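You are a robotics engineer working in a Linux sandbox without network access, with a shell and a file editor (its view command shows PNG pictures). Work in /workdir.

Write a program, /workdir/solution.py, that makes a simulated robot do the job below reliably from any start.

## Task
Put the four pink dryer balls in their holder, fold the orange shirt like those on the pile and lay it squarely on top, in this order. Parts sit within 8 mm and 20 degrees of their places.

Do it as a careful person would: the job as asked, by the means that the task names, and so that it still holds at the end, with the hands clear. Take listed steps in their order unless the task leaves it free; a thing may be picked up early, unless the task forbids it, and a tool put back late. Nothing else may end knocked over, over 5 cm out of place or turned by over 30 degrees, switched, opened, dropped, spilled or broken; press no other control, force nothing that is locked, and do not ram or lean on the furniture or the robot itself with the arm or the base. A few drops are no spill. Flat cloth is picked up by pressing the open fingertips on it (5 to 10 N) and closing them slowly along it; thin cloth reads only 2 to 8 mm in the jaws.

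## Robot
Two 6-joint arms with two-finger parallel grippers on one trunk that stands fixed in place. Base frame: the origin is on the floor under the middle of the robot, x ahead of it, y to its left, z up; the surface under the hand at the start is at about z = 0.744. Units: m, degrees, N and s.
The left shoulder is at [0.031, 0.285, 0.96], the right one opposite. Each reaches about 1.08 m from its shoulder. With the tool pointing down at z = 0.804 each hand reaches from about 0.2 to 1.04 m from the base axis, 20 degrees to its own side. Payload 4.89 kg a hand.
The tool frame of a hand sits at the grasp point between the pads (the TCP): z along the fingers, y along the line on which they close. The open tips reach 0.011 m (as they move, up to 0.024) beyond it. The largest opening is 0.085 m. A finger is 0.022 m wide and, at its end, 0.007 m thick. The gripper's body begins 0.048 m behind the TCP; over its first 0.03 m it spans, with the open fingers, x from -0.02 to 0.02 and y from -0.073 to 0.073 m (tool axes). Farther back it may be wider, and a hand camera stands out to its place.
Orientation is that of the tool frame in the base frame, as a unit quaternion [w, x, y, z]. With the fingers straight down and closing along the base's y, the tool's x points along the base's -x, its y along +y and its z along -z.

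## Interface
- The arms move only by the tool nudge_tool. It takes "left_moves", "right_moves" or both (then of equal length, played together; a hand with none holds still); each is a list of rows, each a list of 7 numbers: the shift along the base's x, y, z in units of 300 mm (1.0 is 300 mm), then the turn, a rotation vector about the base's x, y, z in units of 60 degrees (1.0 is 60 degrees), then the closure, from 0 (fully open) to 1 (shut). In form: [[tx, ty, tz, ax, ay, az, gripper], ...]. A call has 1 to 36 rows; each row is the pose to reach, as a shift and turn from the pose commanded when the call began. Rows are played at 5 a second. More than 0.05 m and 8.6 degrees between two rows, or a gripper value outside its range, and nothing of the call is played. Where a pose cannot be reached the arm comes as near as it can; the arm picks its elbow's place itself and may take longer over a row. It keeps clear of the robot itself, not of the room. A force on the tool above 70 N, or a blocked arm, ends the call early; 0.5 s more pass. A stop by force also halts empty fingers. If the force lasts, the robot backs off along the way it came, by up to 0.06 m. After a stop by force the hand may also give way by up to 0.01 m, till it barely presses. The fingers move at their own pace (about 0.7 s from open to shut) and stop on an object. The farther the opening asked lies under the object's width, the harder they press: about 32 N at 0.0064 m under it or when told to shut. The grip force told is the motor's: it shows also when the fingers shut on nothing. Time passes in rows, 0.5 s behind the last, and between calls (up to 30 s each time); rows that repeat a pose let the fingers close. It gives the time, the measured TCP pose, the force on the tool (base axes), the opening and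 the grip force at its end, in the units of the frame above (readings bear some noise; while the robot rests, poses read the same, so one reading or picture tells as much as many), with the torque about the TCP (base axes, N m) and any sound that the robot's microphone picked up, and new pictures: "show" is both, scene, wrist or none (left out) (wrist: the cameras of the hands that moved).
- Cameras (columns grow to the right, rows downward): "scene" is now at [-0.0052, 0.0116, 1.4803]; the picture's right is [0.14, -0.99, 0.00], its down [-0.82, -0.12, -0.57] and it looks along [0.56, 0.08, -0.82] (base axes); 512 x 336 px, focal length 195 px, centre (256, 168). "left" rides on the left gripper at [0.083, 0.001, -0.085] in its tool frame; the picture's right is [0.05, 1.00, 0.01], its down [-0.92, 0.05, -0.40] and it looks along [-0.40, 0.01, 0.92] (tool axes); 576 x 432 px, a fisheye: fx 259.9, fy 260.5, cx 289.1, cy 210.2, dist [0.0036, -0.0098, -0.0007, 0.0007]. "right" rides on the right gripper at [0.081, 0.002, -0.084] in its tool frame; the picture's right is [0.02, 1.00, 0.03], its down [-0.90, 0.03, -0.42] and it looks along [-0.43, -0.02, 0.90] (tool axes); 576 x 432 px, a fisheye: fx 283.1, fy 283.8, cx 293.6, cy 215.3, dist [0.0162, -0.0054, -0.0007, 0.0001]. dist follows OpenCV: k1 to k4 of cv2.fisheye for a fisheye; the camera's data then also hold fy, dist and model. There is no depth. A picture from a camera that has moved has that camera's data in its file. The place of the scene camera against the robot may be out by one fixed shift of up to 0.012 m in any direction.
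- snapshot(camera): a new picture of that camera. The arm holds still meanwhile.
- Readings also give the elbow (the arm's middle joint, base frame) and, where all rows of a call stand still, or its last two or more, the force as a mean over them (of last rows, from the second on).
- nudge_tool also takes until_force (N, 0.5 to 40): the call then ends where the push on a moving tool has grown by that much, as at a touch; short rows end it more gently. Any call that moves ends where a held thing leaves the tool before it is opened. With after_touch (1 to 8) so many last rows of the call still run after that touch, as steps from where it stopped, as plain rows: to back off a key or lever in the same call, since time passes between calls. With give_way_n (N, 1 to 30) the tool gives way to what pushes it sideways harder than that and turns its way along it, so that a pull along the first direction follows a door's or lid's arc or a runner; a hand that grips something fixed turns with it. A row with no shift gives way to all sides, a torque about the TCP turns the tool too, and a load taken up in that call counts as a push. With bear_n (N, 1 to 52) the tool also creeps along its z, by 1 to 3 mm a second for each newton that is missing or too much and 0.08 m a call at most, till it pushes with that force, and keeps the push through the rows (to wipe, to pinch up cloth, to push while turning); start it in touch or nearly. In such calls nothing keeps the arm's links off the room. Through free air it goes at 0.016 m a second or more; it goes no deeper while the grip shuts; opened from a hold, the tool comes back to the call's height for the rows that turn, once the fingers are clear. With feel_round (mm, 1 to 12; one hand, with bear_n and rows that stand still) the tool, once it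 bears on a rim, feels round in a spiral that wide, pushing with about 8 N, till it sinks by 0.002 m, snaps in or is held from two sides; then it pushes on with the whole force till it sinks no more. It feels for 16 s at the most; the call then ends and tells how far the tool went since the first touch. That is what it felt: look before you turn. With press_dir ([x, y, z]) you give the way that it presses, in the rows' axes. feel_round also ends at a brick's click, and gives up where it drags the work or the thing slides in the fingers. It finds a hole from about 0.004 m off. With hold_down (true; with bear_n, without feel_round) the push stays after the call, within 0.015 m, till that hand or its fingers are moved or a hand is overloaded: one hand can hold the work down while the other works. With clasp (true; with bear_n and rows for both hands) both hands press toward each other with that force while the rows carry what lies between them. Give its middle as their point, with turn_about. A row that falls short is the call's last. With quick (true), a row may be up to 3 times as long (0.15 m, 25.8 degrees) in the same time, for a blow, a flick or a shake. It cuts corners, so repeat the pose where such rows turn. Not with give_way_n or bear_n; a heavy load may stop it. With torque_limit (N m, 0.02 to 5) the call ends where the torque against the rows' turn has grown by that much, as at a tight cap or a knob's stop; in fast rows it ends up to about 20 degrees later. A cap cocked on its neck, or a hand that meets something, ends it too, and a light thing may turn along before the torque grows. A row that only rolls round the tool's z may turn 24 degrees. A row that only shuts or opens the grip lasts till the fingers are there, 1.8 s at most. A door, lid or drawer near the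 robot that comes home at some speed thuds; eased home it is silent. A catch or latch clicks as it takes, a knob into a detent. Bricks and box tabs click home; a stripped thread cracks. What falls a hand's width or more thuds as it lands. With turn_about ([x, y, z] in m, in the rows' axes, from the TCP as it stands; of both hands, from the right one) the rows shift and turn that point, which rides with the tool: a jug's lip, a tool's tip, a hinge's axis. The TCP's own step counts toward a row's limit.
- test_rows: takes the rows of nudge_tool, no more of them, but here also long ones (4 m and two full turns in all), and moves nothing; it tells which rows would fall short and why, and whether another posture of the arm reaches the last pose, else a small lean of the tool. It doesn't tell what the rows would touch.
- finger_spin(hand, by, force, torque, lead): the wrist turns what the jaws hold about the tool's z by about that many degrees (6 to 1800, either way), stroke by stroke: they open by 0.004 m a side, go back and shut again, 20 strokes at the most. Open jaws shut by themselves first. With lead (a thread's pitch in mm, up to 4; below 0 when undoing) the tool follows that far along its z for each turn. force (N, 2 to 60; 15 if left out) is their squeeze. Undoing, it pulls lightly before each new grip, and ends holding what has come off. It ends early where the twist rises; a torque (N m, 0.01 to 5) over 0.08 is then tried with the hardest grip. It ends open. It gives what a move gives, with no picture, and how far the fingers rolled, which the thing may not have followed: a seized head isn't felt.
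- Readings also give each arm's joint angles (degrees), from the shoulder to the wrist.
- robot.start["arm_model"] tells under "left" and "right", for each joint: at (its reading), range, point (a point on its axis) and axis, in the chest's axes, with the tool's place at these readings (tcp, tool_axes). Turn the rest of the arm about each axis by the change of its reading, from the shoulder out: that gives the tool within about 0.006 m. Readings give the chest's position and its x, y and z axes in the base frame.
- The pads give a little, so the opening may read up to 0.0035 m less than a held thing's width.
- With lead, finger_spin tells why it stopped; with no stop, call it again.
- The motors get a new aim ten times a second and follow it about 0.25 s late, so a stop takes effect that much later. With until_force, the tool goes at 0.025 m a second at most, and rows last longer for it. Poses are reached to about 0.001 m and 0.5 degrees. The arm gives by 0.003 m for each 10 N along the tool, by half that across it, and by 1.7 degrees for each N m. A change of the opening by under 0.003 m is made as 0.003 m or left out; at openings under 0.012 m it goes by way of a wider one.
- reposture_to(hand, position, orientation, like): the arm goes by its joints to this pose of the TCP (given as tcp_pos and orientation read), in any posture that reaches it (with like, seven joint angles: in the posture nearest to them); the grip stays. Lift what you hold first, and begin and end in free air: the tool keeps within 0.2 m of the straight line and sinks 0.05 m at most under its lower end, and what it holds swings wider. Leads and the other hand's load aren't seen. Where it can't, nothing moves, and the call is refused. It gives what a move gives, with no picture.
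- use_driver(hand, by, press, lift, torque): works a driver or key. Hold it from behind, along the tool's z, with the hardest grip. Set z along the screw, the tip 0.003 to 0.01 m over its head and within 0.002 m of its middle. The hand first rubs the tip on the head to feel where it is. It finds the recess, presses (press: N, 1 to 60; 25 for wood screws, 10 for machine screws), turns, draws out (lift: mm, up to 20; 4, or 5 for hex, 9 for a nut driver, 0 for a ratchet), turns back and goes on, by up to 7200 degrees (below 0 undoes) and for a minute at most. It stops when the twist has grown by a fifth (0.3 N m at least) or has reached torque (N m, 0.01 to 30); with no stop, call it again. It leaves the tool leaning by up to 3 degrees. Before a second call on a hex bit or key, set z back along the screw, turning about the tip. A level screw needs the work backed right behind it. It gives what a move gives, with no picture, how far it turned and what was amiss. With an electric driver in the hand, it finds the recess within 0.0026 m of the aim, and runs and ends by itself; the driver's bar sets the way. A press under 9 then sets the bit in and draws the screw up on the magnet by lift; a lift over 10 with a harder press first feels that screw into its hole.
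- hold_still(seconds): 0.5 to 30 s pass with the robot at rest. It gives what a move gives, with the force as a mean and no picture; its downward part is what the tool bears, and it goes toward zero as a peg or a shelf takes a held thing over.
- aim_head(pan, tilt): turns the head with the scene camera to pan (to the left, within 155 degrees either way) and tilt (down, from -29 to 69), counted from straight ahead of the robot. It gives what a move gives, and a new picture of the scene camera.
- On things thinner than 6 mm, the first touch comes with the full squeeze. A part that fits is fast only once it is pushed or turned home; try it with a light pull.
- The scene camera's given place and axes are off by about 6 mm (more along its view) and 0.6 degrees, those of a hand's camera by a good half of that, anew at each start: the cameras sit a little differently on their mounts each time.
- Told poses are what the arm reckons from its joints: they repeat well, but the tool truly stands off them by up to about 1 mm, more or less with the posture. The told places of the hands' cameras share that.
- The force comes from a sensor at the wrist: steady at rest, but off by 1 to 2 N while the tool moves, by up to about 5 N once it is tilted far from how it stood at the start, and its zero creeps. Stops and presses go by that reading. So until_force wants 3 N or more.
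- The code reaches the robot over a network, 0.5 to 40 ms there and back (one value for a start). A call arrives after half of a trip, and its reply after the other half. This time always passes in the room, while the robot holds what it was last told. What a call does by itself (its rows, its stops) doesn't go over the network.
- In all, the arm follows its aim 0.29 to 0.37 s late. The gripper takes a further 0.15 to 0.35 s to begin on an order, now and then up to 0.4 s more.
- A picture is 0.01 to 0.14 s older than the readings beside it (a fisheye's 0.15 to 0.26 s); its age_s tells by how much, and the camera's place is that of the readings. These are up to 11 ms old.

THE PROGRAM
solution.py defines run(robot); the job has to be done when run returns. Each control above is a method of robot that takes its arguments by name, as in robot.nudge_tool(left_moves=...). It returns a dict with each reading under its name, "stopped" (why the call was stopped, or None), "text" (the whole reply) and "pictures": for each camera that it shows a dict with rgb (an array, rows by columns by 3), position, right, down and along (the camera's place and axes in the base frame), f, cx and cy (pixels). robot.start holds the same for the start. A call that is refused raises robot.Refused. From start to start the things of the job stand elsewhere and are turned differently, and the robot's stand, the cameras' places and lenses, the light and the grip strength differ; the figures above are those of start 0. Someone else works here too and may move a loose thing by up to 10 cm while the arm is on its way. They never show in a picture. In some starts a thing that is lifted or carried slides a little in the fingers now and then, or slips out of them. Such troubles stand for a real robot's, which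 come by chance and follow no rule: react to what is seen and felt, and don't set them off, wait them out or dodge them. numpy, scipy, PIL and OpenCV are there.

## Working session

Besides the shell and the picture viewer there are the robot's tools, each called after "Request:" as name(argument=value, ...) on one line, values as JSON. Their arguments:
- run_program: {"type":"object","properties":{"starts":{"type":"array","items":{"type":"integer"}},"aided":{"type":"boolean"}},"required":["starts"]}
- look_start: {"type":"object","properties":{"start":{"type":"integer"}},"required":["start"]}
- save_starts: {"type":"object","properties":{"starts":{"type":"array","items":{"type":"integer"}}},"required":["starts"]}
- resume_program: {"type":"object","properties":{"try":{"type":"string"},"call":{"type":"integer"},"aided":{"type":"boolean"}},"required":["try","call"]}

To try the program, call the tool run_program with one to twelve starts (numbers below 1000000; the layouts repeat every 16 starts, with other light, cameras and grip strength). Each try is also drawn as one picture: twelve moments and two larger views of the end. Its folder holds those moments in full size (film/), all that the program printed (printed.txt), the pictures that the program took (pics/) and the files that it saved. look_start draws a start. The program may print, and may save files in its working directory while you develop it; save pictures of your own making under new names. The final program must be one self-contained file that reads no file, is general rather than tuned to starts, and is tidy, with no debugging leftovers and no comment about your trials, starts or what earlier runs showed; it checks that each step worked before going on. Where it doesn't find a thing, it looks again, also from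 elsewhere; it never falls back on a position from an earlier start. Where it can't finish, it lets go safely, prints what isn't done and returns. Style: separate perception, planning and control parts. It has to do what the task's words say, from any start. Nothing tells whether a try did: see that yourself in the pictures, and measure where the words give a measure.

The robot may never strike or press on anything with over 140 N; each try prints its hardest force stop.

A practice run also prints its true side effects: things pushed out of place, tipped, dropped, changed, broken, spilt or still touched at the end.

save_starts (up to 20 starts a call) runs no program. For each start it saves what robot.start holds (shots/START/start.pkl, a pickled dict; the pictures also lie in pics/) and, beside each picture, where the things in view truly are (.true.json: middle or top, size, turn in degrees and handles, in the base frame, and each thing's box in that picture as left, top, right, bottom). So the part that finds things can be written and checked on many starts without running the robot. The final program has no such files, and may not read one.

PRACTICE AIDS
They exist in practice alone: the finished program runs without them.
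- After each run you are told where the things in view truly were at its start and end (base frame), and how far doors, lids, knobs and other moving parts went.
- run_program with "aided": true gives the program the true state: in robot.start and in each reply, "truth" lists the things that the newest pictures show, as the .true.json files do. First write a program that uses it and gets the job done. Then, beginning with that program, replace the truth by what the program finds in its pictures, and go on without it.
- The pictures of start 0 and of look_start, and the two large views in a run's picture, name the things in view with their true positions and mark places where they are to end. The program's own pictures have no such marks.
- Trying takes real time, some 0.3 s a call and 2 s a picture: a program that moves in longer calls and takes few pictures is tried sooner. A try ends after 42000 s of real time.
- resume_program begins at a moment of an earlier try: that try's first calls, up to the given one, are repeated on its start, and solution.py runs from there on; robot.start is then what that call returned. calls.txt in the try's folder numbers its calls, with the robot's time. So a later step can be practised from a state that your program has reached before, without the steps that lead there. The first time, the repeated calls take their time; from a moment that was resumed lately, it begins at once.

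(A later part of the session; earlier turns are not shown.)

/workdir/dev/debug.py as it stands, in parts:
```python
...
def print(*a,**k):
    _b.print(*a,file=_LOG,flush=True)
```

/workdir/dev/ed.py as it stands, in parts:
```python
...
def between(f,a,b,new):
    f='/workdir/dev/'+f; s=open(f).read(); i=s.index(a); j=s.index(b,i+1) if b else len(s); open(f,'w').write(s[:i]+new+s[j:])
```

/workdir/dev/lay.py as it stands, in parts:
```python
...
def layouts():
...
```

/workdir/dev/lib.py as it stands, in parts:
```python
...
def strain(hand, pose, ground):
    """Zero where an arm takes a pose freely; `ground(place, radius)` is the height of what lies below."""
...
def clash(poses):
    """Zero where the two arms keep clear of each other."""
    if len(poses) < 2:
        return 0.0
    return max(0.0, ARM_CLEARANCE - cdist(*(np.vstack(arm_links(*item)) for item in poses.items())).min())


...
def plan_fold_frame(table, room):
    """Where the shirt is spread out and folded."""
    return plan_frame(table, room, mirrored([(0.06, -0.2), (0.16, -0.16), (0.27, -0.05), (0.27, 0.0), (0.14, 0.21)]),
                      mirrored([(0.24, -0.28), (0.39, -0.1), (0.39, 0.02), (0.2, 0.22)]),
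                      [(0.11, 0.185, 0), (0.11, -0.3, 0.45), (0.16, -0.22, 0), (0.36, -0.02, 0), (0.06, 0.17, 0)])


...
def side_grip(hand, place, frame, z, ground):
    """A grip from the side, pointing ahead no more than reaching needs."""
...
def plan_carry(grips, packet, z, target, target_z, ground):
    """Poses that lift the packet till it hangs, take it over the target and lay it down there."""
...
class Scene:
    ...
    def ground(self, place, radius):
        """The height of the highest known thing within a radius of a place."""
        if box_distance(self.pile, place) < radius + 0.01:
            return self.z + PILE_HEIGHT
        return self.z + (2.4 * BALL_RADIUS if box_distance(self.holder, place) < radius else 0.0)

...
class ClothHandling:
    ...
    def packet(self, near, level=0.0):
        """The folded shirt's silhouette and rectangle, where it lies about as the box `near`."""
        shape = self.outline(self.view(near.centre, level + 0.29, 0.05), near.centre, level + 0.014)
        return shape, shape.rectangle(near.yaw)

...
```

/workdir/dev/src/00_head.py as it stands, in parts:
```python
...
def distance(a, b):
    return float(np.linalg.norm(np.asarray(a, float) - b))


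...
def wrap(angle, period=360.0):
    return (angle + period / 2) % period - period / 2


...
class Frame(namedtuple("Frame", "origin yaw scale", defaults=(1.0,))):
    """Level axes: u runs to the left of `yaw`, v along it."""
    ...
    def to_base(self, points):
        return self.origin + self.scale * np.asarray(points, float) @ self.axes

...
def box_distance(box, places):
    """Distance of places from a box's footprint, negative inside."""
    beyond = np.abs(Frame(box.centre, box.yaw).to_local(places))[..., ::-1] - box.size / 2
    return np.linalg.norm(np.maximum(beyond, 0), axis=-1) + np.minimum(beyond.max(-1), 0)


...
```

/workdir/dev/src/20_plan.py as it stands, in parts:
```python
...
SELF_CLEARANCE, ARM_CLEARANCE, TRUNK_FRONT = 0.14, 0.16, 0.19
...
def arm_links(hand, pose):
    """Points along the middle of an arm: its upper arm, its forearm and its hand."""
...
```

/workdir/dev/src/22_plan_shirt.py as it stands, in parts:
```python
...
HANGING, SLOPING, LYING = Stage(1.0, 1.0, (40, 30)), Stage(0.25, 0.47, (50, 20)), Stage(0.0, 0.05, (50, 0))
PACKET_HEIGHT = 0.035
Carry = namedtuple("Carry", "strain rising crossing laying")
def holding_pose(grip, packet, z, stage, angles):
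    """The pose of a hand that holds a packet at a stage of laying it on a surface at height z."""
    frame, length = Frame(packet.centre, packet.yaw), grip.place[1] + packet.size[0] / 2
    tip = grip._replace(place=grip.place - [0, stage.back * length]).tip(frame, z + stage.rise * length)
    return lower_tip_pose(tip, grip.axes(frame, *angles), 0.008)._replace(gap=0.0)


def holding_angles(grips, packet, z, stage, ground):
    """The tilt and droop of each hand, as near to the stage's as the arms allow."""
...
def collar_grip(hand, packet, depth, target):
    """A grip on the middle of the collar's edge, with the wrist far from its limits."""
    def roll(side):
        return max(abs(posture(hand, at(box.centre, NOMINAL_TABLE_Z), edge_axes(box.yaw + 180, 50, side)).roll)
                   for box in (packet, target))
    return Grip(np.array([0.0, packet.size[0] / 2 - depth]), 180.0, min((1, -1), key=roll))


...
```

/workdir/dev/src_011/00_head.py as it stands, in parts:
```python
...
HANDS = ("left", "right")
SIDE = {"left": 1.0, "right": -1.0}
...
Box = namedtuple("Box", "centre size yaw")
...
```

```bash
cd /workdir/dev; cat src/10_percept.py src/12_percept_shirt.py
```

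```text
# ======================================================================================
# Perception
# ======================================================================================

# hue from, hue to, least saturation, least value
COLOURS = {
    "pink": (295, 356, 0.33, 0.10),
    "teal": (150, 200, 0.42, 0.05),
    "orange": (0, 48, 0.42, 0.07),
    "green": (70, 150, 0.25, 0.08),
}
BALL_RADIUS = 0.025
HOLDER_HEIGHT = 0.026
PILE_HEIGHT = 0.072


class Grid:
    """A square, level raster of the table: columns run along x and rows along y."""

    def __init__(self, centre, half, cell):
        self.cell = cell
        self.count = int(round(2 * half / cell))
        self.origin = np.asarray(centre[:2], float) - half

    def places(self):
        steps = np.arange(self.count)
        return self.to_base(np.stack(np.meshgrid(steps, steps), -1))

    def to_base(self, cells):
        return self.origin + np.asarray(cells, float) * self.cell

    def to_cells(self, places):
        return (np.asarray(places, float) - self.origin) / self.cell

    def sample(self, image, places):
        cells = np.clip(np.round(self.to_cells(places)).astype(int), 0, self.count - 1)
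        return image[cells[..., 1], cells[..., 0]]

    def disc(self, diameter):
        size = int(diameter / self.cell) | 1
        return cv2.getStructuringElement(cv2.MORPH_ELLIPSE, (size, size))


class View:
    """One picture with its camera model."""

    def __init__(self, picture):
        self.rgb = np.ascontiguousarray(picture["rgb"], np.uint8)
        self.pos = np.array(picture["position"], float)
        self.axes = np.array([picture["right"], picture["down"], picture["along"]], float)
        self.focal = np.array([picture["f"], picture.get("fy", picture["f"])], float)
        self.middle = np.array([picture["cx"], picture["cy"]], float)
        self.fisheye = picture.get("model") == "fisheye"
        self.dist = np.array(picture["dist"], float) if self.fisheye else None
        self.hsv = cv2.cvtColor(self._balanced(), cv2.COLOR_RGB2HSV)

    def _balanced(self):
        """The picture with its colour cast removed; pale, bright surfaces count as white."""
        image = cv2.GaussianBlur(self.rgb, (0, 0), 0.7).astype(np.float32) / 255
        pixels = image[::4, ::4].reshape(-1, 3)
        top = pixels.max(1)
        pale = pixels[(top > 0.5 * np.percentile(top, 95)) & (pixels.min(1) > 0.58 * top)]
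        if len(pale) > 200:
            cast = np.median(pale / pale.mean(1, keepdims=True), axis=0)
            image = image / cast.astype(np.float32)
        return image

    def _bend(self, angle):
        k, square = self.dist, angle * angle
        return angle * (1 + square * (k[0] + square * (k[1] + square * (k[2] + square * k[3]))))

    def project(self, points):
        local = (np.asarray(points, float) - self.pos) @ self.axes.T
        if self.fisheye:
            radius = np.hypot(local[..., 0], local[..., 1]) + 1e-12
            scale = self._bend(np.minimum(np.arctan2(radius, local[..., 2]), 1.6)) / radius
        else:
            scale = 1 / np.maximum(local[..., 2], 1e-3)
        return local[..., :2] * scale[..., None] * self.focal + self.middle

    def rays(self, pixels):
        plane = (np.asarray(pixels, float) - self.middle) / self.focal
        radius = np.linalg.norm(plane, axis=-1) + 1e-12
        angle = radius if self.fisheye else np.arctan(radius)
        if self.fisheye:
            for _ in range(6):
                angle = angle + radius - self._bend(angle)
        across = plane * (np.sin(angle) / radius)[..., None]
        return np.concatenate([across, np.cos(angle)[..., None]], -1) @ self.axes

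    def colour(self, name):
        low, high, saturation, value = COLOURS[name]
        hue, sat, val = cv2.split(self.hsv)
        found = (hue >= low) & (hue <= high) & (sat >= saturation) & (val >= value)
        if name == "orange":
            found |= (self.rgb[..., 0] > 248) & (hue > 15) & (hue < 66) & (sat > 0.22)
        return found.astype(np.float32)

    def from_above(self, image, grid, z):
        """`image` as it falls on the level plane at height z."""
        places = grid.places()
        pixels = self.project(np.dstack([places, np.full(places.shape[:2], z)]))
        return cv2.remap(image, pixels.astype(np.float32), None, cv2.INTER_LINEAR)


def outlines(mask):
    """Outer outlines of a mask's blobs, the largest first."""
    found, _ = cv2.findContours(mask.astype(np.uint8), cv2.RETR_EXTERNAL, cv2.CHAIN_APPROX_NONE)
    return sorted(found, key=cv2.contourArea, reverse=True)


def find_balls(view, grid, table_z):
    """Middles of the pink balls."""
    mask = view.from_above(view.colour("pink"), grid, table_z + BALL_RADIUS)
    disc = grid.disc(1.7 * BALL_RADIUS).astype(np.float32)
    filled = cv2.filter2D(mask, -1, disc / disc.sum())
    score = cv2.GaussianBlur(filled, (0, 0), 0.005 / grid.cell)
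    places, balls = grid.places(), []
    while score.max() > 0.45 and len(balls) < 8:
        peak = places[np.unravel_index(score.argmax(), score.shape)]
        away = np.linalg.norm(places - peak, axis=-1)
        weight = mask * (away < 1.15 * BALL_RADIUS)
        balls.append((places * weight[..., None]).sum((0, 1)) / weight.sum())
        score[away < 1.6 * BALL_RADIUS] = 0
    return balls


def find_block(view, grid, silhouette, levels, sides):
    """Footprint of an upright, square block: what its silhouette covers on all `levels`."""
    silhouette = cv2.medianBlur(silhouette, 3)
    footprint = np.ones((grid.count, grid.count), np.uint8)
    for z in levels:
        mask = (view.from_above(silhouette, grid, z) > 0.5).astype(np.uint8)
        mask = cv2.morphologyEx(mask, cv2.MORPH_CLOSE, grid.disc(0.012))
        hulls = np.zeros_like(mask)
        for outline in outlines(mask)[:6]:
            cv2.fillConvexPoly(hulls, cv2.convexHull(outline), 1)
        footprint &= hulls
    for outline in outlines(footprint):
        centre, size, yaw = cv2.minAreaRect(outline)
        full = cv2.contourArea(outline) > 0.8 * size[0] * size[1]
        size = (np.array(size) + 0.5) * grid.cell
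        if full and sides[0] < size.min() and size.max() < min(sides[1], 1.25 * size.min()):
            return Box(grid.to_base(centre), size, yaw)
    return None


def find_holder(view, grid, table_z):
    """The teal holder; the deep shade round balls in its cells belongs to it."""
    teal = view.colour("teal")
    _, labels = cv2.connectedComponents(((view.hsv[..., 2] < 0.16) & (teal == 0)).astype(np.uint8))
    fingers = np.isin(labels, np.append(labels[-1], 0))
    shade = cv2.dilate(cv2.medianBlur(teal, 3), np.ones((25, 25))) * ~fingers
    return find_block(view, grid, np.maximum(teal, shade), (table_z + 0.002, table_z + HOLDER_HEIGHT),
                      (0.095, 0.16))


def find_pile(view, grid, table_z):
    """The top shirt of the pile."""
    levels = (table_z + PILE_HEIGHT - 0.016, table_z + PILE_HEIGHT - 0.004)
    return find_block(view, grid, view.colour("green"), levels, (0.14, 0.24))


class Table:
    """The table's top: a corner at its near left, its height and the way it is turned."""

    LENGTH = 1.38
    DEPTH = 0.72

    def __init__(self, corner, yaw, z):
        self.corner, self.yaw, self.z = corner, yaw, z
        self.inward = heading(yaw)
        self.rightward = -left_of(self.inward)

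    def depth_of(self, places):
        return (np.asarray(places)[..., :2] - self.corner) @ self.inward

    def margin(self, places):
        """How far places lie inside the top's edges."""
        deep = self.depth_of(places)
        along = (np.asarray(places)[..., :2] - self.corner) @ self.rightward
        return np.minimum(np.minimum(deep, self.DEPTH - deep), np.minimum(along, self.LENGTH - along))


def find_table(views, table_z, things):
    """The near and left edges: the strongest dark-to-bright lines outside the things on it."""
    grid = Grid(np.mean(things, axis=0), 1.1, 0.004)
    slopes = np.zeros((grid.count, grid.count, 2), np.float32)
    for view in views:
        plain = view.from_above(view.rgb.min(2).astype(np.float32), grid, table_z)
        light = cv2.GaussianBlur(np.log(plain + 25), (0, 0), 1.0)
        slope = np.dstack([cv2.Sobel(light, cv2.CV_32F, 1, 0), cv2.Sobel(light, cv2.CV_32F, 0, 1)])
        slopes += slope / np.maximum(np.linalg.norm(slope, axis=-1, keepdims=True), 1.2)

    def strongest(anchor, inward, offsets, span):
        places = anchor + offsets[:, None, None] * inward + span[None, :, None] * left_of(inward)
        slope = grid.sample(slopes, places)
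        score = np.maximum(slope @ inward - 3 * np.abs(slope @ left_of(inward)), 0).mean(1)
        return score.max(), anchor + offsets[score.argmax()] * inward

    middle, near = np.mean(things, axis=0), []
    for yaw in np.arange(-45, 45.1, 0.5):
        first = ((things - middle) @ heading(yaw)).min()
        near.append((*strongest(middle, heading(yaw), first - np.arange(0.02, 0.4, 0.004),
                                np.arange(-0.5, 0.7, 0.015)), yaw))
    near_score, on_near, yaw = max(near, key=lambda line: line[0])
    rightward = -left_of(heading(yaw))
    first = ((things - middle) @ rightward).min()
    left_score, corner = strongest(on_near, rightward, first - np.arange(0.1, 0.65, 0.004),
                                   np.arange(0.02, 0.6, 0.01))
    return Table(corner, yaw, table_z) if min(near_score, left_score) > 0.15 else None


def find_heap(view, grid, table_z):
    """Middle of the orange shirt, however it lies."""
    bright = view.colour("orange") * (view.hsv[..., 1] > 0.58) * (view.hsv[..., 2] > 0.3)
    mask = (view.from_above(bright, grid, table_z + 0.03) > 0.5).astype(np.uint8)
    mask = cv2.morphologyEx(mask, cv2.MORPH_CLOSE, grid.disc(0.02))
    mask = cv2.morphologyEx(mask, cv2.MORPH_OPEN, grid.disc(0.06))
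    pale = view.from_above((view.hsv[..., 1] < 0.3).astype(np.float32), grid, table_z + 0.03)
    for outline in outlines(mask):
        blob = cv2.drawContours(np.zeros_like(mask), [outline], -1, 1, -1)
        around = cv2.dilate(blob, grid.disc(0.1)) > cv2.dilate(blob, grid.disc(0.04))
        if 0.01 < blob.sum() * grid.cell ** 2 < 0.2 and pale[around].mean() > 0.55:
            return grid.places()[blob > 0].mean(0)
    return None


def holder_in_place(view, holder, table_z):
    """Whether the part of the holder that a close view shows lies where it is expected."""
    grid = Grid(holder.centre, 0.2, 0.002)
    seen = grid.places()[view.from_above(view.colour("teal"), grid, table_z + HOLDER_HEIGHT) > 0.5]
    foot = view.pos[:2] + (seen - view.pos[:2]) * (view.pos[2] - table_z) / (view.pos[2] - table_z - HOLDER_HEIGHT)
    outside = np.minimum(box_distance(holder, seen), box_distance(holder, foot))
    return len(seen) > 300 and np.mean(outside > 0.008) < 0.04


# The shirt's own axes: u runs across it from its middle, v from the armpits toward the hem.
NECK_POINT = np.array([0.048, -0.177])
CUFF = np.array([0.395, -0.04])
ARMPIT = np.array([0.157, 0.0])
WAIST = np.array([0.135, 0.105])
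HEM_CORNER = np.array([0.123, 0.195])


class Silhouette:
    """A shirt as it lies on the table, seen from above, with its outline at height z."""

    def __init__(self, view, table, centre, z, colour="orange"):
        self.view, self.table = view, table
        self.grid = grid = Grid(centre, 0.55, 0.002)
        cloth = view.from_above(view.colour(colour), grid, z) > 0.5
        mask = (cloth & (table.margin(grid.places()) > 0.003)).astype(np.uint8)
        found = outlines(cv2.morphologyEx(mask, cv2.MORPH_OPEN, grid.disc(0.006)))
        self.mask = cv2.drawContours(np.zeros_like(mask), found[:1], -1, 1, -1)
        self.area = self.mask.sum() * grid.cell ** 2
        self.places = grid.places()[self.mask > 0]
        self.outline = grid.to_base(found[0][:, 0]) if found else np.zeros((0, 2))
        inside = cv2.distanceTransform(self.mask, cv2.DIST_L2, 5)
        outside = cv2.distanceTransform(1 - self.mask, cv2.DIST_L2, 5)
        self.depths = (inside - outside - (self.mask - 0.5)) * grid.cell

    def depth(self, places):
        """How far places lie inside the outline."""
        cells = self.grid.to_cells(np.atleast_2d(places))
        return map_coordinates(self.depths, [cells[..., 1], cells[..., 0]], order=1, mode="nearest")

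    def outermost(self, way, inset, near=None, radius=np.inf):
        """The place farthest along `way` of those that lie `inset` inside the outline."""
        places = self.places[self.depth(self.places) >= inset]
        merit = places @ unit(way)
        if near is not None:
            merit -= 10 * np.maximum(np.linalg.norm(places - near, axis=1) - radius, 0)
        return places[merit > merit.max() - 0.002].mean(0)

    def fit(self, edges, frame):
        """Adjust `frame` till `edges` lie on the outline; also tells the share of them that does."""
        def misses(state):
            return np.append(self.depth(Frame(state[:2], *state[2:]).to_base(edges)), 0.06 * (state[3] - 1))

        found = least_squares(misses, [*frame.origin, frame.yaw, frame.scale], loss="cauchy",
                              f_scale=0.005, x_scale=[0.01, 0.01, 4.0, 0.05])
        return Frame(found.x[:2], wrap(found.x[2]), found.x[3]), np.mean(np.abs(found.fun) < 0.01)

    def rectangle(self, yaw):
        """The rectangle that follows most of the outline, its first side roughly along `yaw`."""
        frame = Frame(self.places.mean(0), yaw + wrap(cv2.minAreaRect(self.outline.astype(np.float32))[2] - yaw, 90))
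        size = np.sqrt(12) * frame.to_local(self.places).std(0)[::-1]
        found = least_squares(lambda state: box_distance(Box(state[:2], state[2:4], state[4]), self.outline),
                              [*frame.origin, *size, frame.yaw], loss="soft_l1", f_scale=0.004,
                              x_scale=[0.01, 0.01, 0.01, 0.01, 4.0]).x
        return Box(found[:2], found[2:4] + self.grid.cell, found[4])

    def span(self, frame, v_from, v_to):
        """How far the outline reaches to the left and to the right between two lines across it."""
        local = frame.to_local(self.outline)
        across = local[(local[:, 1] > v_from) & (local[:, 1] < v_to), 0]
        if not len(across):
            raise Setback("the shirt is not where it was laid")
        return {"left": across.max(), "right": across.min()}

    def far_end(self, anchor, among=True):
        """A place just inside the end that is farthest from `anchor`, and the way inward."""
        away = np.linalg.norm(self.places - anchor, axis=1) * among
        end = self.places[away.argmax()]
        near_end = np.linalg.norm(self.places - end, axis=1) < 0.08
        tip = self.places[near_end & (away > away.max() - 0.04)].mean(0)
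        inner = self.places[np.linalg.norm(self.places - tip, axis=1) < 0.07].mean(0)
        return tip, yaw_of(inner - tip)


def find_hem(shape, yaw):
    """The shirt's axes, by a hem that lies roughly toward `yaw`; None if there is no such hem."""
    edges = along(mirrored([WAIST, HEM_CORNER]), 0.01)
    guesses = []
    for index in range(0, len(shape.outline) if shape.area > 0.02 else 0, 4):
        facing = yaw_of(left_of(shape.outline[index] - shape.outline[index - 70]))
        if abs(wrap(facing - yaw)) < 50:
            guesses.append(Frame(shape.outline[index - 35] - HEM_CORNER[1] * heading(facing), facing))
    guesses.sort(key=lambda frame: np.minimum(np.abs(shape.depth(frame.to_base(edges))), 0.025).sum())
    fits = [shape.fit(edges, frame) for frame in guesses[:3]]
    fits = [(share, frame) for frame, share in fits if share > 0.75 and 0.85 < frame.scale < 1.12]
    return max(fits, key=lambda fit: fit[0])[1] if fits else None


def find_neck(shape, frame):
    """The middle between the collar's two points; None unless both stand out of the outline."""
    us, vs = np.arange(-0.11, 0.11, 0.002), np.arange(-0.1, -0.22, -0.0005)
    inside = shape.depth(frame.to_base(np.stack(np.meshgrid(us, vs), -1))) > 0
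    top = vs[inside.cumprod(0).sum(0) - 1]
    prominence = (np.roll(top, 9) + np.roll(top, -9)) / 2 - top
    pairs = [(a, a + span) for span in range(38, 55) for a in range(9, len(us) - 9 - span)
             if abs(top[a] - top[a + span]) < 0.025 and 0.002 < top[a + span // 2] - top[[a, a + span]].mean() < 0.02]
    pair = list(max(pairs, key=lambda ends: prominence[list(ends)].min(), default=()))
    if not pair or prominence[pair].min() < 0.003:
        return None
    return frame.to_base([us[pair].mean(), top[pair].mean()])


def find_body(shape, yaw):
    """The shirt's axes by hem and collar; None unless it lies out flat between them."""
    hem = find_hem(shape, yaw)
    top = hem and find_neck(shape, hem)
    if top is None:
        return None
    bottom = hem.to_base([0, HEM_CORNER[1]])
    scale = distance(top, bottom) / (HEM_CORNER[1] - NECK_POINT[1])
    frame = Frame(bottom + scale * HEM_CORNER[1] * unit(top - bottom), yaw_of(bottom - top), scale)
    return frame if scale > 0.93 and abs(wrap(frame.yaw - hem.yaw)) < 9 else None


def find_hem_corner(shape, frame, side, inset):
    return shape.outermost([side, 1] @ frame.axes, inset, frame.to_base(HEM_CORNER * [side, 1]), 0.06)


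def find_cuff(shape, frame, side):
    """A place just inside the end of a sleeve, and the way inward from it."""
    return shape.far_end(frame.to_base([0, 0.1]), side * frame.to_local(shape.places)[:, 0] > 0.03)


def sleeve_spread(shape, frame, side):
    """Whether a sleeve lies out to its side up to the cuff."""
    cuff = find_cuff(shape, frame, side)[0]
    reach, v = frame.to_local(cuff) * [side, 1]
    return (reach > CUFF[0] - 0.06 or shape.table.margin(cuff) < 0.035) and abs(v - CUFF[1]) < 0.06


def find_sleeve_end(shape, frame, side):
    """A place to pinch near the outer end of a spread sleeve, short of a cuff that lies bent."""
    local = frame.to_local(shape.places[shape.table.margin(shape.places) > 0.01]) * [side, 1]
    u = local[:, 0].max() - 0.032
    across = local[np.abs(local[:, 0] - u) < 0.003, 1]
    return frame.to_base([side * u, max(across.mean(), across.max() - 0.025)])


def find_collar(view, z, middle, yaw):
    """How clearly a front collar's dark U shows inside an edge that faces `yaw`, and where."""
    light = np.log(cv2.GaussianBlur(view.rgb.astype(np.float32).sum(2), (0, 0), 0.7) + 20)
    angles = np.radians(np.arange(-55, 56, 5))
    depths = np.array([0.04, 0.043, 0.046, 0.052, 0.055, 0.058])[:, None]
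    arcs = np.dstack([(depths + 0.007) * np.sin(angles), -depths * np.cos(angles)])
    options = []
    for place in Frame(middle, yaw).to_base(Grid((0.0, -0.008), 0.024, 0.003).places().reshape(-1, 2)):
        places = Frame(place, yaw).to_base(arcs)
        pixels = view.project(np.dstack([places, np.full(places.shape[:2], z)]))
        rings = cv2.remap(light, pixels.astype(np.float32), None, cv2.INTER_LINEAR)
        options.append((np.percentile(rings[3:].mean(0) - rings[:3].mean(0), 30), place))
    return max(options, key=lambda option: option[0])


def find_top_shirt(view, table, near):
    """The pile's top shirt in a view from above, its yaw toward its collar; None if it isn't clear."""
    shape = Silhouette(view, table, near, table.z + PILE_HEIGHT - 0.012, "green")
    if not 0.02 < shape.area < 0.05:
        return None
    box = shape.rectangle(0.0)
    turned = [Box(box.centre, np.roll(box.size, k), wrap(box.yaw + 90 * k)) for k in range(4)]
    contrasts = [find_collar(view, table.z + PILE_HEIGHT, edge_middle(box, 1), box.yaw)[0] for box in turned]
    second, first = np.sort(contrasts)[-2:]
    return turned[np.argmax(contrasts)] if first > second + 0.04 else None


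def hanging_length(view, hand_pos):
    """How far the shirt hangs below a hand, judged on the upright plane through that hand."""
    across = at(left_of(unit(hand_pos[:2] - view.pos[:2])), 0)
    drops, sides = np.arange(0, 0.9, 0.004), np.arange(-0.16, 0.16, 0.004)
    pixels = view.project(hand_pos - drops[:, None, None] * UP + sides[None, :, None] * across)
    mask = cv2.remap(view.colour("orange"), pixels.astype(np.float32), None, cv2.INTER_LINEAR) > 0.5
    mask = cv2.morphologyEx(mask.astype(np.uint8), cv2.MORPH_OPEN, np.ones((4, 4)))
    found = outlines(mask)
    return drops[found[0][:, 0, 1].max()] if found else 0.0
```

```bash
cd /workdir/dev; for f in build.py exp/pre.py exp/full.py util.py ed.py lay.py t6.py t7.py mock.py; do echo "#### $f"; cat $f; done; ls . exp; ls ../runs | tail -30
```

```text
#### build.py
import glob,sys,os
os.chdir('/workdir/dev')
def lib(): return ''.join(open(f).read() for f in sorted(glob.glob('src/*.py')))
if __name__=='__main__':
    s=lib(); open('lib.py','w').write(s)
    if len(sys.argv)>1:
        if sys.argv[1]=='final': s=s.rstrip()+'\n'
        else:
            import time; s+=f'\n_DEADLINE={time.time()+60*float(os.environ.get("MIN",60))}\n'+open('debug.py').read()
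            for a in sys.argv[1:]:
                if a!='dbg': s+='\n'+open(f'exp/{a}.py').read()
        compile(s,'s','exec'); open('../solution.py','w').write(s)
#### exp/pre.py
import os
START=int(os.getcwd().split('start')[-1].split('_')[0]) if 'start' in os.getcwd() else -1
def _save(sc): _pickle.dump({k:(v.__dict__ if k=='table' else tuple(v) if isinstance(v,Box) else v) for k,v in sc.__dict__.items() if k!='rig'},open('scene.pkl','wb'))
def _restore(rig,run):
    sc=Scene(rig); d=_pickle.load(open(f'/workdir/runs/{run}/scene.pkl','rb')); sc.__dict__.update(d)
    sc.table=Table(d['table']['corner'],d['table']['yaw'],d['table']['z']); sc.holder=Box(*d['holder']); sc.pile=Box(*d['pile']); return sc
def _begin(robot):
    robot=_Spy(robot); rig=Rig(robot); sc=Scene(rig)
    sc.survey(); BallStowing(rig,sc).run(); _save(sc); print('BALLS DONE',robot.n); return robot,rig,sc
def _mirror(P):
    P=np.array(P,float); return np.vstack([P,P[::-1]*[-1,1]])
#### exp/full.py
def _fmt(x):
    if isinstance(x,Silhouette): return f'<area {x.area:.3f}>'
    if isinstance(x,dict): return '{'+' '.join(f'{k}:{_fmt(v)}' for k,v in x.items())+'}'
    if isinstance(x,(tuple,list,np.ndarray)): return '('+','.join(_fmt(v) for v in x)+')'
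    return f'{x:.3f}' if isinstance(x,float) else str(x)
def _trace(owner,name):
    f=owner[name] if isinstance(owner,dict) else getattr(owner,name)
    def g(*a,**k):
        r=f(*a,**k); print('   >',name,_fmt(r)); return r
    if isinstance(owner,dict): owner[name]=g
    else: setattr(owner,name,g)
for _n in ('find_body','find_mid_sleeve','hanging_length','plan_fold_frame','plan_cuff_frame','plan_stopover','find_top_shirt','side_grip','collar_grip'): _trace(globals(),_n)
for _n in ('span','rectangle'): _trace(Silhouette,_n)
_plain_run,_plain_fold=run,fold_and_stack
def fold_and_stack(rig,scene):
    _save(scene); print('BALLS DONE',rig.robot.n)
    try: return _plain_fold(rig,scene)
    finally: _save(scene)
def run(robot):
    import traceback
    try: _plain_run(_Spy(robot))
    except Exception: print(traceback.format_exc())
#### util.py
import json,numpy as np,pickle
from PIL import Image
def load(path):
    path=path.replace('.png','')
    d=json.load(open(path+'.json')); d['rgb']=np.array(Image.open(path+'.png').convert('RGB')); return d
def truth(s):
    T={}
    for c in ['scene','left','right']:
        for t in json.load(open(f'/workdir/shots/{s}/pics/000_{c}.true.json'))['things']: T[(t['name'],tuple(t['centre']))]=t
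    return list(T.values())
def start(s): return pickle.load(open(f'/workdir/shots/{s}/start.pkl','rb'))
def grid(ims,cols,out='/workdir/pics/m.png'):
    h=max(i.shape[0] for i in ims);w=max(i.shape[1] for i in ims)
    M=np.zeros(((len(ims)+cols-1)//cols*h,cols*w,3),np.uint8)
    for k,i in enumerate(ims):
        if i.ndim==2: i=np.dstack([i]*3)
        M[k//cols*h:k//cols*h+i.shape[0],k%cols*w:k%cols*w+i.shape[1]]=i
    Image.fromarray(M).save(out)
import glob
def pk(run,pat='*'):
    return sorted(glob.glob(f'/workdir/runs/{run}/v{pat}.pkl'))
def pv(f): return pickle.load(open(f,'rb'))
def label(im,t):
    import cv2
    im=np.ascontiguousarray(im).copy(); cv2.putText(im,t,(3,14),0,.45,(0,0,0),3); cv2.putText(im,t,(3,14),0,.45,(255,255,0),1); return im
def up(im): return np.ascontiguousarray(np.swapaxes(im,0,1)[::-1,::-1])
def scene(run):
    import lib
    sc=lib.Scene(None); d=pickle.load(open(f'/workdir/runs/{run}/scene.pkl','rb')); sc.__dict__.update(d)
    sc.table=lib.Table(d['table']['corner'],d['table']['yaw'],d['table']['z']); sc.holder=lib.Box(*d['holder']); sc.pile=lib.Box(*d['pile']); return sc
def shirt(d):
    r=[t for t in d['truth'] or [] if 'orange' in t['name']]; return r[0] if r else None
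def inframe(v,F,z,u0,u1,v0,v1,cell,lines=0.05):
    "picture in the shirt's axes: hem up, +u left"
    import cv2
    U,V=np.meshgrid(np.arange(u1,u0,-cell),np.arange(v1,v0,-cell)); P=F._replace(scale=1).to_base(np.dstack([U,V]))
    im=cv2.remap(v.rgb,v.project(np.dstack([P,np.full(U.shape,z)])).astype(np.float32),None,cv2.INTER_CUBIC)
    im=np.clip(im*(225/max(np.percentile(im[...,0],60),40)),0,255).astype(np.uint8)
    px=lambda p:np.round((np.array([u1,v1])-p)/cell).astype(int)
    if lines:
        for a in np.arange(-.5,.5,lines):
            for b in np.arange(-.5,.5,lines): cv2.circle(im,tuple(px(np.array([a,b])).tolist()),2 if abs(a)<1e-6 or abs(b)<1e-6 else 1,(0,0,255),-1)
    return im,px
def views(r): return [f for f in pk(r) if 'scene' not in f and pv(f)['who'].startswith('view<')]
#### ed.py
def rep(f,a,b,n=1):
    f='/workdir/dev/'+f; s=open(f).read(); assert s.count(a)>=1,(f,a); assert n==0 or s.count(a)==n,(f,a,s.count(a)); open(f,'w').write(s.replace(a,b))
def between(f,a,b,new):
    f='/workdir/dev/'+f; s=open(f).read(); i=s.index(a); j=s.index(b,i+1) if b else len(s); open(f,'w').write(s[:i]+new+s[j:])
#### lay.py
import glob,os; from util import *; from lib import *
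def layouts():
    L={}
    for r in sorted(glob.glob('/workdir/runs/00[567]_*')):
        if os.path.exists(r+'/scene.pkl'): L[int(r.split('start')[1])]=scene(r.split('/')[-1])
    for s,sc in L.items():
        t=max([t for t in truth(s) if 'folded' in t['name']],key=lambda t:t['centre'][2]); c=np.array(t['corners'])[:,:2]
        n=[yaw_of((c[i]+c[(i+1)%4])/2-c.mean(0)) for i in range(4)]
        P=sorted([np.array(t['centre']) for t in truth(s) if 'folded' in t['name']],key=lambda p:-p[2]); known=yaw_of(P[1]-P[0])-82
        sc.pile=Box(c.mean(0),np.array([.172,.172]),min(n,key=lambda a:abs(wrap(a-known))))
    return dict(sorted(L.items()))
if __name__=='__main__':
  for s,sc in layouts().items():
    P=Frame(sc.pile.centre,sc.pile.yaw)
    print(s,sc.pile.centre.round(2),'yaw',round(P.yaw),'tab',round(sc.table.yaw),*[f"{h[0]} out={outward_yaw(h,P.origin):.0f} abc="+str([round(distance(ARM_BASE[h][:2],P.to_base([SIDE[h]*.065,v])),3) for v in(-.06,0,.05)]) for h in HANDS],'holder',P.to_local(sc.holder.centre).round(2))
  for z in(0.075,0.15,0.25):
    print(z,[(l,max([round(r,3) for r in np.arange(.8,1.2,.005) if reaches('left',*tips_pose(at(ARM_BASE['left'][:2]+r*heading(-60),.74+z),tool_axes(outward_yaw('left',ARM_BASE['left'][:2]+r*heading(-60)),l),0)[:2],0.006)]).item()) for l in(20,30,40,50,60,70)])
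#### t6.py
import time,cv2; from lay import *; import lib
_h=lib.holding_angles; log=[]
def H(*a):
    r=_h(*a); log.append('/'.join(f'{t},{d}' for t,d in r.values())); return r
lib.holding_angles=H
for s,sc in layouts().items():
    T=sc.table; G=plan_fold_frame(T,sc.room); t0=time.time(); log.clear()
    pk_=Box(G.to_base([0,.107]),np.array([.176,.176]),G.yaw); F=Frame(pk_.centre,G.yaw)
    gr={h:side_grip(h,(SIDE[h]*.054,.05),F,sc.z,sc.ground) for h in HANDS}
    c=plan_carry(gr,pk_,sc.z,sc.pile,sc.z+.072,sc.ground); txt=f'{s} strain {c.strain:.3f} '+' '.join(log)
    if c.strain>.008:
        for so in islice(stopovers(T,sc.room,sc.ground,pk_,sc.pile,'right'),12):
            log.clear(); c=plan_carry(gr,pk_,sc.z,so,sc.z,sc.ground)
            if c.strain<.008: txt+=f'\n    stop{so.centre.round(2)} {so.yaw:.0f} '+' '.join(log); log.clear(); txt+=f" | {plan_carry({'right':collar_grip('right',so,.04,sc.pile)},so,sc.z,sc.pile,sc.z+.072,sc.ground).strain:.3f} "+' '.join(log); break
    print(txt,f't={time.time()-t0:.1f}')
#### t7.py
import sys,time; from util import *; import lib; from lib import *; from mock import Mock; from lay import layouts
sc=layouts()[8]
P=lambda r,c:pv(pk(r,f'{c:03d}*')[0])['pic']
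A='007_start8'; pile=('008_start8',19)
seq=[pile,(A,94),(A,101),(A,109),(A,121),(A,127),(A,133),('009_start8',2),pile,('009_start8',2),('009_start8',24)]
def pics(cam,p):
    fr=sys._getframe(2); who=[]
    while fr and len(who)<5: who.append(fr.f_code.co_name); fr=fr.f_back
    r,c=seq.pop(0); print(round(m.t),cam,'<'.join(who),r,c); return P(r,c)
m=Mock({h:(np.array([.45,.5*SIDE[h],1.1]),tool_axes(0),.085) for h in HANDS},pics); rig=Rig(m); sc.rig=rig
t0=time.time(); print(fold_and_stack(rig,sc)[1],m.t,time.time()-t0)
U=Unfolding(rig,sc); seq=[(A,74),(A,81),(A,77),(A,81),(A,84),(A,87),(A,94)]
sh=Silhouette(View(P(A,81)),sc.table,sc.heap,sc.z); sc.heap=sh.places.mean(0); print(sh.area); sh.area=.04
U._take_by_cuffs(sh); U._lay_by_cuffs(); U.put_down()
#### mock.py
"kinematic dry run with replayed pictures"
import numpy as np, pickle
from scipy.spatial.transform import Rotation as R
import lib
class Mock:
    class Refused(Exception): pass
    def __init__(s,poses,pics):
        s.p={h:list(poses[h]) for h in poses}; s.pics=pics; s.t=0; s.start=s.read()
    def read(s):
        d={'t':s.t,'stopped':None,'text':'','pictures':{}}
        for h,(p,r,g) in s.p.items():
            q=R.from_matrix(r).as_quat(); d[h+'_tcp_pos']=list(p); d[h+'_orientation']=[q[3],*q[:3]]; d[h+'_finger_gap']=max(g,0.004); d[h+'_wrist_force']=[0,0,0]
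        return d
    def nudge_tool(s,**k):
        for h in s.p:
            if h+'_moves' in k:
                p,r,g=s.p[h]; bad=None; low=9
                for row in k[h+'_moves']:
                    s.p[h]=[p+0.3*np.array(row[:3]),R.from_rotvec(60*np.array(row[3:6]),degrees=True).as_matrix()@r,(1-row[6])*.085]
                    a=lib.posture(h,*s.p[h][:2]); low=min(low,a.wrist[2])
                    if not lib.reaches(h,*s.p[h][:2],0.003): bad=np.round(a[:4],2)
                if bad is not None or low<0.84: print('   BAD',h,bad,round(low,3),s.p[h][0].round(3))
                n=len(k[h+'_moves'])
        s.t+=n*.2+.5; return s.read()
    def snapshot(s,camera): return {'pictures':{camera:s.pics(camera,s.p)}}
    def aim_head(s,**k): d=s.read(); d['pictures']={'scene':s.pics('scene',s.p)}; return d
    def test_rows(s,**k): return {'text':''}
.:
base0.py
build.py
cam0.py
debug.py
ed.py
ends.py
exp
lay.py
lib.py
mock.py
mont.py
sheet.py
src
src_011
stages.py
t1.py
t2.py
t3.py
t4.py
t5.py
t6.py
t7.py
t8.py
t9.py
tops.py
util.py
zoom.py

exp:
balls.py
cl.py
e3.py
e4.py
e5.py
e6.py
e7.py
e8.py
full.py
pre.py
006_start5
006_start6
006_start9
007_start0
007_start10
007_start13
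007_start15
007_start2
007_start3
007_start4
007_start5
007_start6
007_start7
007_start8
007_start9
008_start8
009_start8
010_start8
011_start0
011_start1
011_start11
011_start12
011_start14
011_start2
011_start3
011_start4
011_start5
011_start6
011_start8
011_start9
```

```bash
cd /workdir/dev; cat debug.py; cat > t10.py <<'E'
import time,cv2,sys; from lay import *; import lib
for s,sc in layouts().items():
    if s not in (0,6,8,13): continue
    T=sc.table; G=plan_fold_frame(T,sc.room)
    pk_=Box(G.to_base([0,.107]),np.array([.176,.176]),G.yaw); F=Frame(pk_.centre,G.yaw)
    gr={h:side_grip(h,(SIDE[h]*.054,.05),F,sc.z,sc.ground) for h in HANDS}
    c=plan_carry(gr,pk_,sc.z,sc.pile,sc.z+.072,sc.ground)
    print(s,len(c.crossing),[(i,round(clash(st),3),*[round(strain(*it,sc.ground),3) for it in st.items()]) for i,st in enumerate(c.rising+c.crossing+c.laying) if max(clash(st),*[strain(*it,sc.ground) for it in st.items()])>0.002])
E
python3 t10.py | sed 's/np.float64//g'
```

```text
# ---- development logging (not part of the final program)
import time as _time, pickle as _pickle, sys as _sys
_T0=_time.time()
class _Spy:
    def __init__(s,r):
        s._r=r; s.n=0; s.start=r.start; s.Refused=r.Refused; s.truth=r.start.get('truth'); s.t=r.start.get('t',0); s.log=[]; s.shirt=None; s.cpu=_time.process_time()
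    def __getattr__(s,name):
        f=getattr(s._r,name)
        def g(**kw):
            cpu=_time.process_time()-s.cpu
            if _time.time()>_DEADLINE: raise SystemExit('development deadline')
            r=f(**kw); s.n+=1
            fr=_sys._getframe(1); who=[]
            while fr and len(who)<3:
                if fr.f_code.co_name not in('_play','move','<genexpr>','<listcomp>','look','travel','_go','g'): who.append(fr.f_code.co_name)
                fr=fr.f_back
            who='<'.join(who)
            if 't' in r:
                hs=[h for h in HANDS if h+'_moves' in kw]
                print(f"[{s.n}] {who} rows={len(kw[hs[0]+'_moves']) if hs else name}{'q' if kw.get('quick') else ''} dt={r['t']-s.t:.1f} t={r['t']:.1f} real={_time.time()-_T0:.0f}"+(f" cpu={cpu:.1f}" if cpu>.15 else ''),
                      *[f"{h[0]}:{np.round(r[h+'_tcp_pos'],3).tolist()} F{r[h+'_wrist_force']} g{r[h+'_finger_gap']*1000:.1f}".replace(', ',',') for h in hs], 'STOP '+str(r['stopped']) if r['stopped'] else '',flush=True)
                extra=[l for l in r['text'].split('\n') if not l.startswith(('t:','left_','right_','chest','head pan','left joints','right joints'))]
                if extra: print('     TEXT',' | '.join(extra)[:400])
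                s.t=r['t']
            if r.get('truth'):
                s.truth=r['truth']
                for t in s.truth:
                    if 'orange' in t['name']: s.shirt=t
            for c,p in (r.get('pictures') or {}).items():
                _pickle.dump({'pic':p,'truth':r.get('truth'),'who':who},open(f'v{s.n:03d}_{c}.pkl','wb'))
            s.cpu=_time.process_time()
            return r
        return g
def _shirt(robot,tag=''):
    robot.snapshot(camera='scene'); t=robot.shirt
    if t: print('   SHIRT',tag,robot.n,{k:t.get(k) for k in('centre','top_z','own_corners','neck','lies_open')},flush=True)
    return t
import builtins as _b
_LOG=open('log.txt','w')
def print(*a,**k):
    _b.print(*a,file=_LOG,flush=True)
0 40 [(26, 0.0, 0.0, (0.009)), (27, 0.0, 0.0, (0.018)), (28, 0.0, 0.0, (0.023)), (29, 0.0, 0.0, (0.025)), (30, 0.0, 0.0, (0.023)), (31, 0.0, 0.0, (0.017)), (32, 0.0, 0.0, (0.01)), (33, 0.0, 0.0, (0.003)), (42, 0.0, 0.0, (0.016))]
6 37 [(27, 0.0, 0.0, (0.012)), (28, 0.0, 0.0, (0.02)), (29, 0.0, 0.0, (0.023)), (30, (0.006), 0.0, (0.023)), (31, (0.012), 0.0, (0.021)), (32, (0.016), 0.0, (0.017)), (33, (0.019), 0.0, (0.012)), (34, (0.022), 0.0, (0.007)), (35, (0.023), 0.0, (0.003)), (36, (0.025), 0.0, (0.0)), (37, (0.025), 0.0, 0.0), (38, (0.026), 0.0, 0.0), (39, (0.011), 0.0, (0.001))]
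8 39 [(30, (0.005), 0.0, 0.0), (31, (0.012), 0.0, 0.0), (32, (0.016), 0.0, 0.0), (33, (0.02), 0.0, 0.0), (34, (0.022), 0.0, 0.0), (35, (0.024), 0.0, 0.0), (36, (0.025), 0.0, 0.0), (37, (0.025), 0.0, 0.0), (38, (0.026), 0.0, 0.0), (39, (0.026), 0.0, 0.0), (40, (0.026), 0.0, 0.0), (41, (0.028), 0.0, 0.0)]
13 37 [(30, (0.011), 0.0, 0.0), (31, (0.019), 0.0, 0.0), (32, (0.025), 0.0, 0.0), (33, (0.03), 0.0, 0.0), (34, (0.034), 0.0, 0.0), (35, (0.037), 0.0, 0.0), (36, (0.038), 0.0, 0.0), (37, (0.039), 0.0, 0.0), (38, (0.04), 0.0, 0.0), (39, (0.041), 0.0, 0.0)]
```

```bash
cd /workdir/dev; python3 - <<'E'
from ed import *
between('src/22_plan_shirt.py','def holding_angles(','def collar_grip(','''def holding_angles(grips, packet, z, stage, ground, like=None):
    """The tilt and droop of each hand, as near to the stage's and to `like` as the arms allow."""
    def below(place, radius):
        lying = stage is LYING and box_distance(packet, place) < radius - 0.01
        return max(ground(place, radius), lying * (z + PACKET_HEIGHT))

    def choices(hand):
        wanted = np.mean([stage.angles, like[hand]], axis=0) if like else stage.angles
        found = []
        for angles in product(range(0, 61, 10), range(-40, 61, 10)):
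            pose = holding_pose(grips[hand], packet, z, stage, angles)
            cost = strain(hand, pose, below) + (distance(angles, wanted) / 1200) ** 2
            found.append((cost, angles, np.vstack(arm_links(hand, pose))))
        return sorted(found, key=lambda choice: choice[0])

    best, least = None, np.inf
    for pair in product(*map(choices, grips)):
        costs, angles, links = zip(*pair)
        if sum(costs) < least and sum(costs) + clash(*links) < least:
            best, least = dict(zip(grips, angles)), sum(costs) + clash(*links)
    return best


def plan_carry(grips, packet, z, target, target_z, ground):
    """Poses that lift the packet till it hangs, take it over the target and lay it down there."""
    def box(share):
        return Box(packet.centre + share * (target.centre - packet.centre), packet.size,
                   packet.yaw + share * wrap(target.yaw - packet.yaw))

    def poses(share, level, stage, angles):
        return {hand: holding_pose(grip, box(share), level, stage, angles[hand]) for hand, grip in grips.items()}

    def solved(share, level, stage, like=None):
        return poses(share, level, stage, holding_angles(grips, box(share), level, stage, ground, like))

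    high, stations, keys = max(z, target_z) + 0.025, (0.0, 0.45, 0.7, 0.85, 1.0), []
    for share in reversed(stations):
        keys.insert(0, holding_angles(grips, box(share), high, HANGING, ground, keys[0] if keys else None))
    shares = (1 - np.cos(np.linspace(0, np.pi, int(distance(packet.centre, target.centre) / 0.018) + 6))) / 2
    crossing = [poses(share, high, HANGING, {hand: [np.interp(share, stations, angle) for angle
                                                    in zip(*(key[hand] for key in keys))] for hand in grips})
                for share in shares]
    rising = [solved(0, z, SLOPING), crossing[0]]
    laying = [solved(1, target_z, HANGING, keys[-1]), solved(1, target_z, SLOPING), solved(1, target_z, LYING)]
    worst = max(max(clash(*(np.vstack(arm_links(*item)) for item in step.items())),
                    *(strain(*item, ground) for item in step.items())) for step in rising + crossing + laying)
    return Carry(worst, rising, crossing[1:], laying)


''')
between('src/20_plan.py','def clash(poses)','def easiest','''def clash(*arms):
    """Zero where arms, given as points along their middles, keep clear of each other."""
    return max(0.0, ARM_CLEARANCE - cdist(*arms).min()) if len(arms) == 2 else 0.0


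''')
E
python3 build.py; sed -i 's/clash(st)/clash(*(np.vstack(arm_links(*it)) for it in st.items()))/g' t10.py; python3 t6.py;  python3 t10.py | sed 's/np.float64//g'
```

```text
0 strain 0.000 40,30/40,10 40,30/30,20 40,30/30,20 40,30/30,20 40,30/30,20 50,20/50,20 40,30/30,10 50,20/50,0 40,30/50,0 t=0.7
1 strain 0.130 40,50/0,-40 50,30/0,-10 40,30/20,10 40,30/30,20 40,30/30,20 50,20/50,20 40,60/0,-40 30,60/0,-10 20,60/20,-20
    stop[ 0.69 -0.28] -32 40,30/40,30 40,30/40,30 40,30/40,30 40,30/40,30 40,30/40,30 50,20/50,20 40,30/40,30 50,20/50,20 50,0/50,0 | 0.000 40,20 40,20 40,20 40,20 40,20 50,20 40,20 50,20 50,0 t=2.1
2 strain 0.000 40,30/40,30 40,30/40,30 40,30/40,30 40,30/40,30 40,30/40,30 50,20/50,20 40,30/40,30 50,20/50,20 50,0/50,0 t=0.7
3 strain 0.000 40,30/40,30 40,30/40,30 40,30/40,30 40,30/40,30 40,30/40,30 50,20/50,20 40,30/40,30 50,20/40,20 40,10/40,0 t=0.7
4 strain 0.028 40,30/40,30 40,30/40,30 40,30/40,30 40,30/40,30 40,30/40,30 50,20/50,20 40,30/40,30 30,40/50,20 10,30/50,0
    stop[0.69 0.01] -39 40,30/40,30 40,30/40,30 40,30/40,30 40,30/40,30 40,30/40,30 50,20/50,20 40,30/40,30 50,20/50,20 50,0/40,0 | 0.000 40,30 40,30 40,30 40,30 40,30 50,20 40,30 50,20 50,0 t=2.2
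5 strain 0.000 40,30/40,30 40,30/40,30 40,30/40,30 40,30/40,30 40,30/40,30 50,20/50,20 40,30/40,30 50,20/50,20 50,0/50,0 t=0.7
6 strain 0.000 30,-20/10,10 30,0/20,20 30,10/30,20 30,20/30,20 30,20/30,20 50,20/50,20 30,-20/10,0 50,10/50,20 50,0/50,0 t=0.7
7 strain 0.000 40,30/30,20 40,30/30,20 40,30/30,20 40,30/30,20 40,30/30,20 50,20/50,20 40,30/30,20 50,20/30,10 50,20/40,-10 t=0.7
8 strain 0.000 40,-10/30,30 40,10/30,30 40,20/30,30 40,20/30,30 40,20/30,30 50,20/50,20 40,-10/30,30 50,20/50,20 50,0/50,0 t=0.7
9 strain 0.000 40,30/40,30 40,30/40,30 40,30/40,30 40,30/40,30 40,30/40,30 50,20/50,20 40,30/40,30 50,20/50,20 50,0/50,0 t=0.7
10 strain 0.000 40,20/40,30 40,20/40,30 40,20/40,30 40,20/40,30 40,20/40,30 50,20/50,20 40,20/40,30 50,20/50,20 50,0/50,0 t=0.7
11 strain 0.000 40,30/40,30 40,30/40,30 40,30/40,30 40,30/40,30 40,30/40,30 50,20/50,20 40,30/40,30 50,20/50,20 50,0/50,0 t=0.7
12 strain 0.000 50,-30/10,30 40,0/20,30 40,10/30,30 40,20/30,30 40,20/30,30 50,20/50,20 40,-30/20,30 60,20/20,20 50,0/20,0 t=0.6
13 strain 0.000 30,-10/20,20 30,10/30,20 30,20/30,20 30,20/30,20 30,20/30,20 50,20/50,20 30,-10/20,20 50,10/50,20 50,0/50,0 t=0.7
14 strain 0.007 40,30/40,30 40,30/40,30 40,30/40,30 40,30/40,30 40,30/40,30 50,20/50,20 40,30/40,30 50,20/50,20 50,30/50,0 t=0.7
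15 strain 0.000 40,30/40,30 40,30/40,30 40,30/40,30 40,30/40,30 40,30/40,30 50,20/50,20 40,30/40,30 50,20/50,20 50,0/50,0 t=0.7
0 40 []
6 37 []
8 39 []
13 37 []
```

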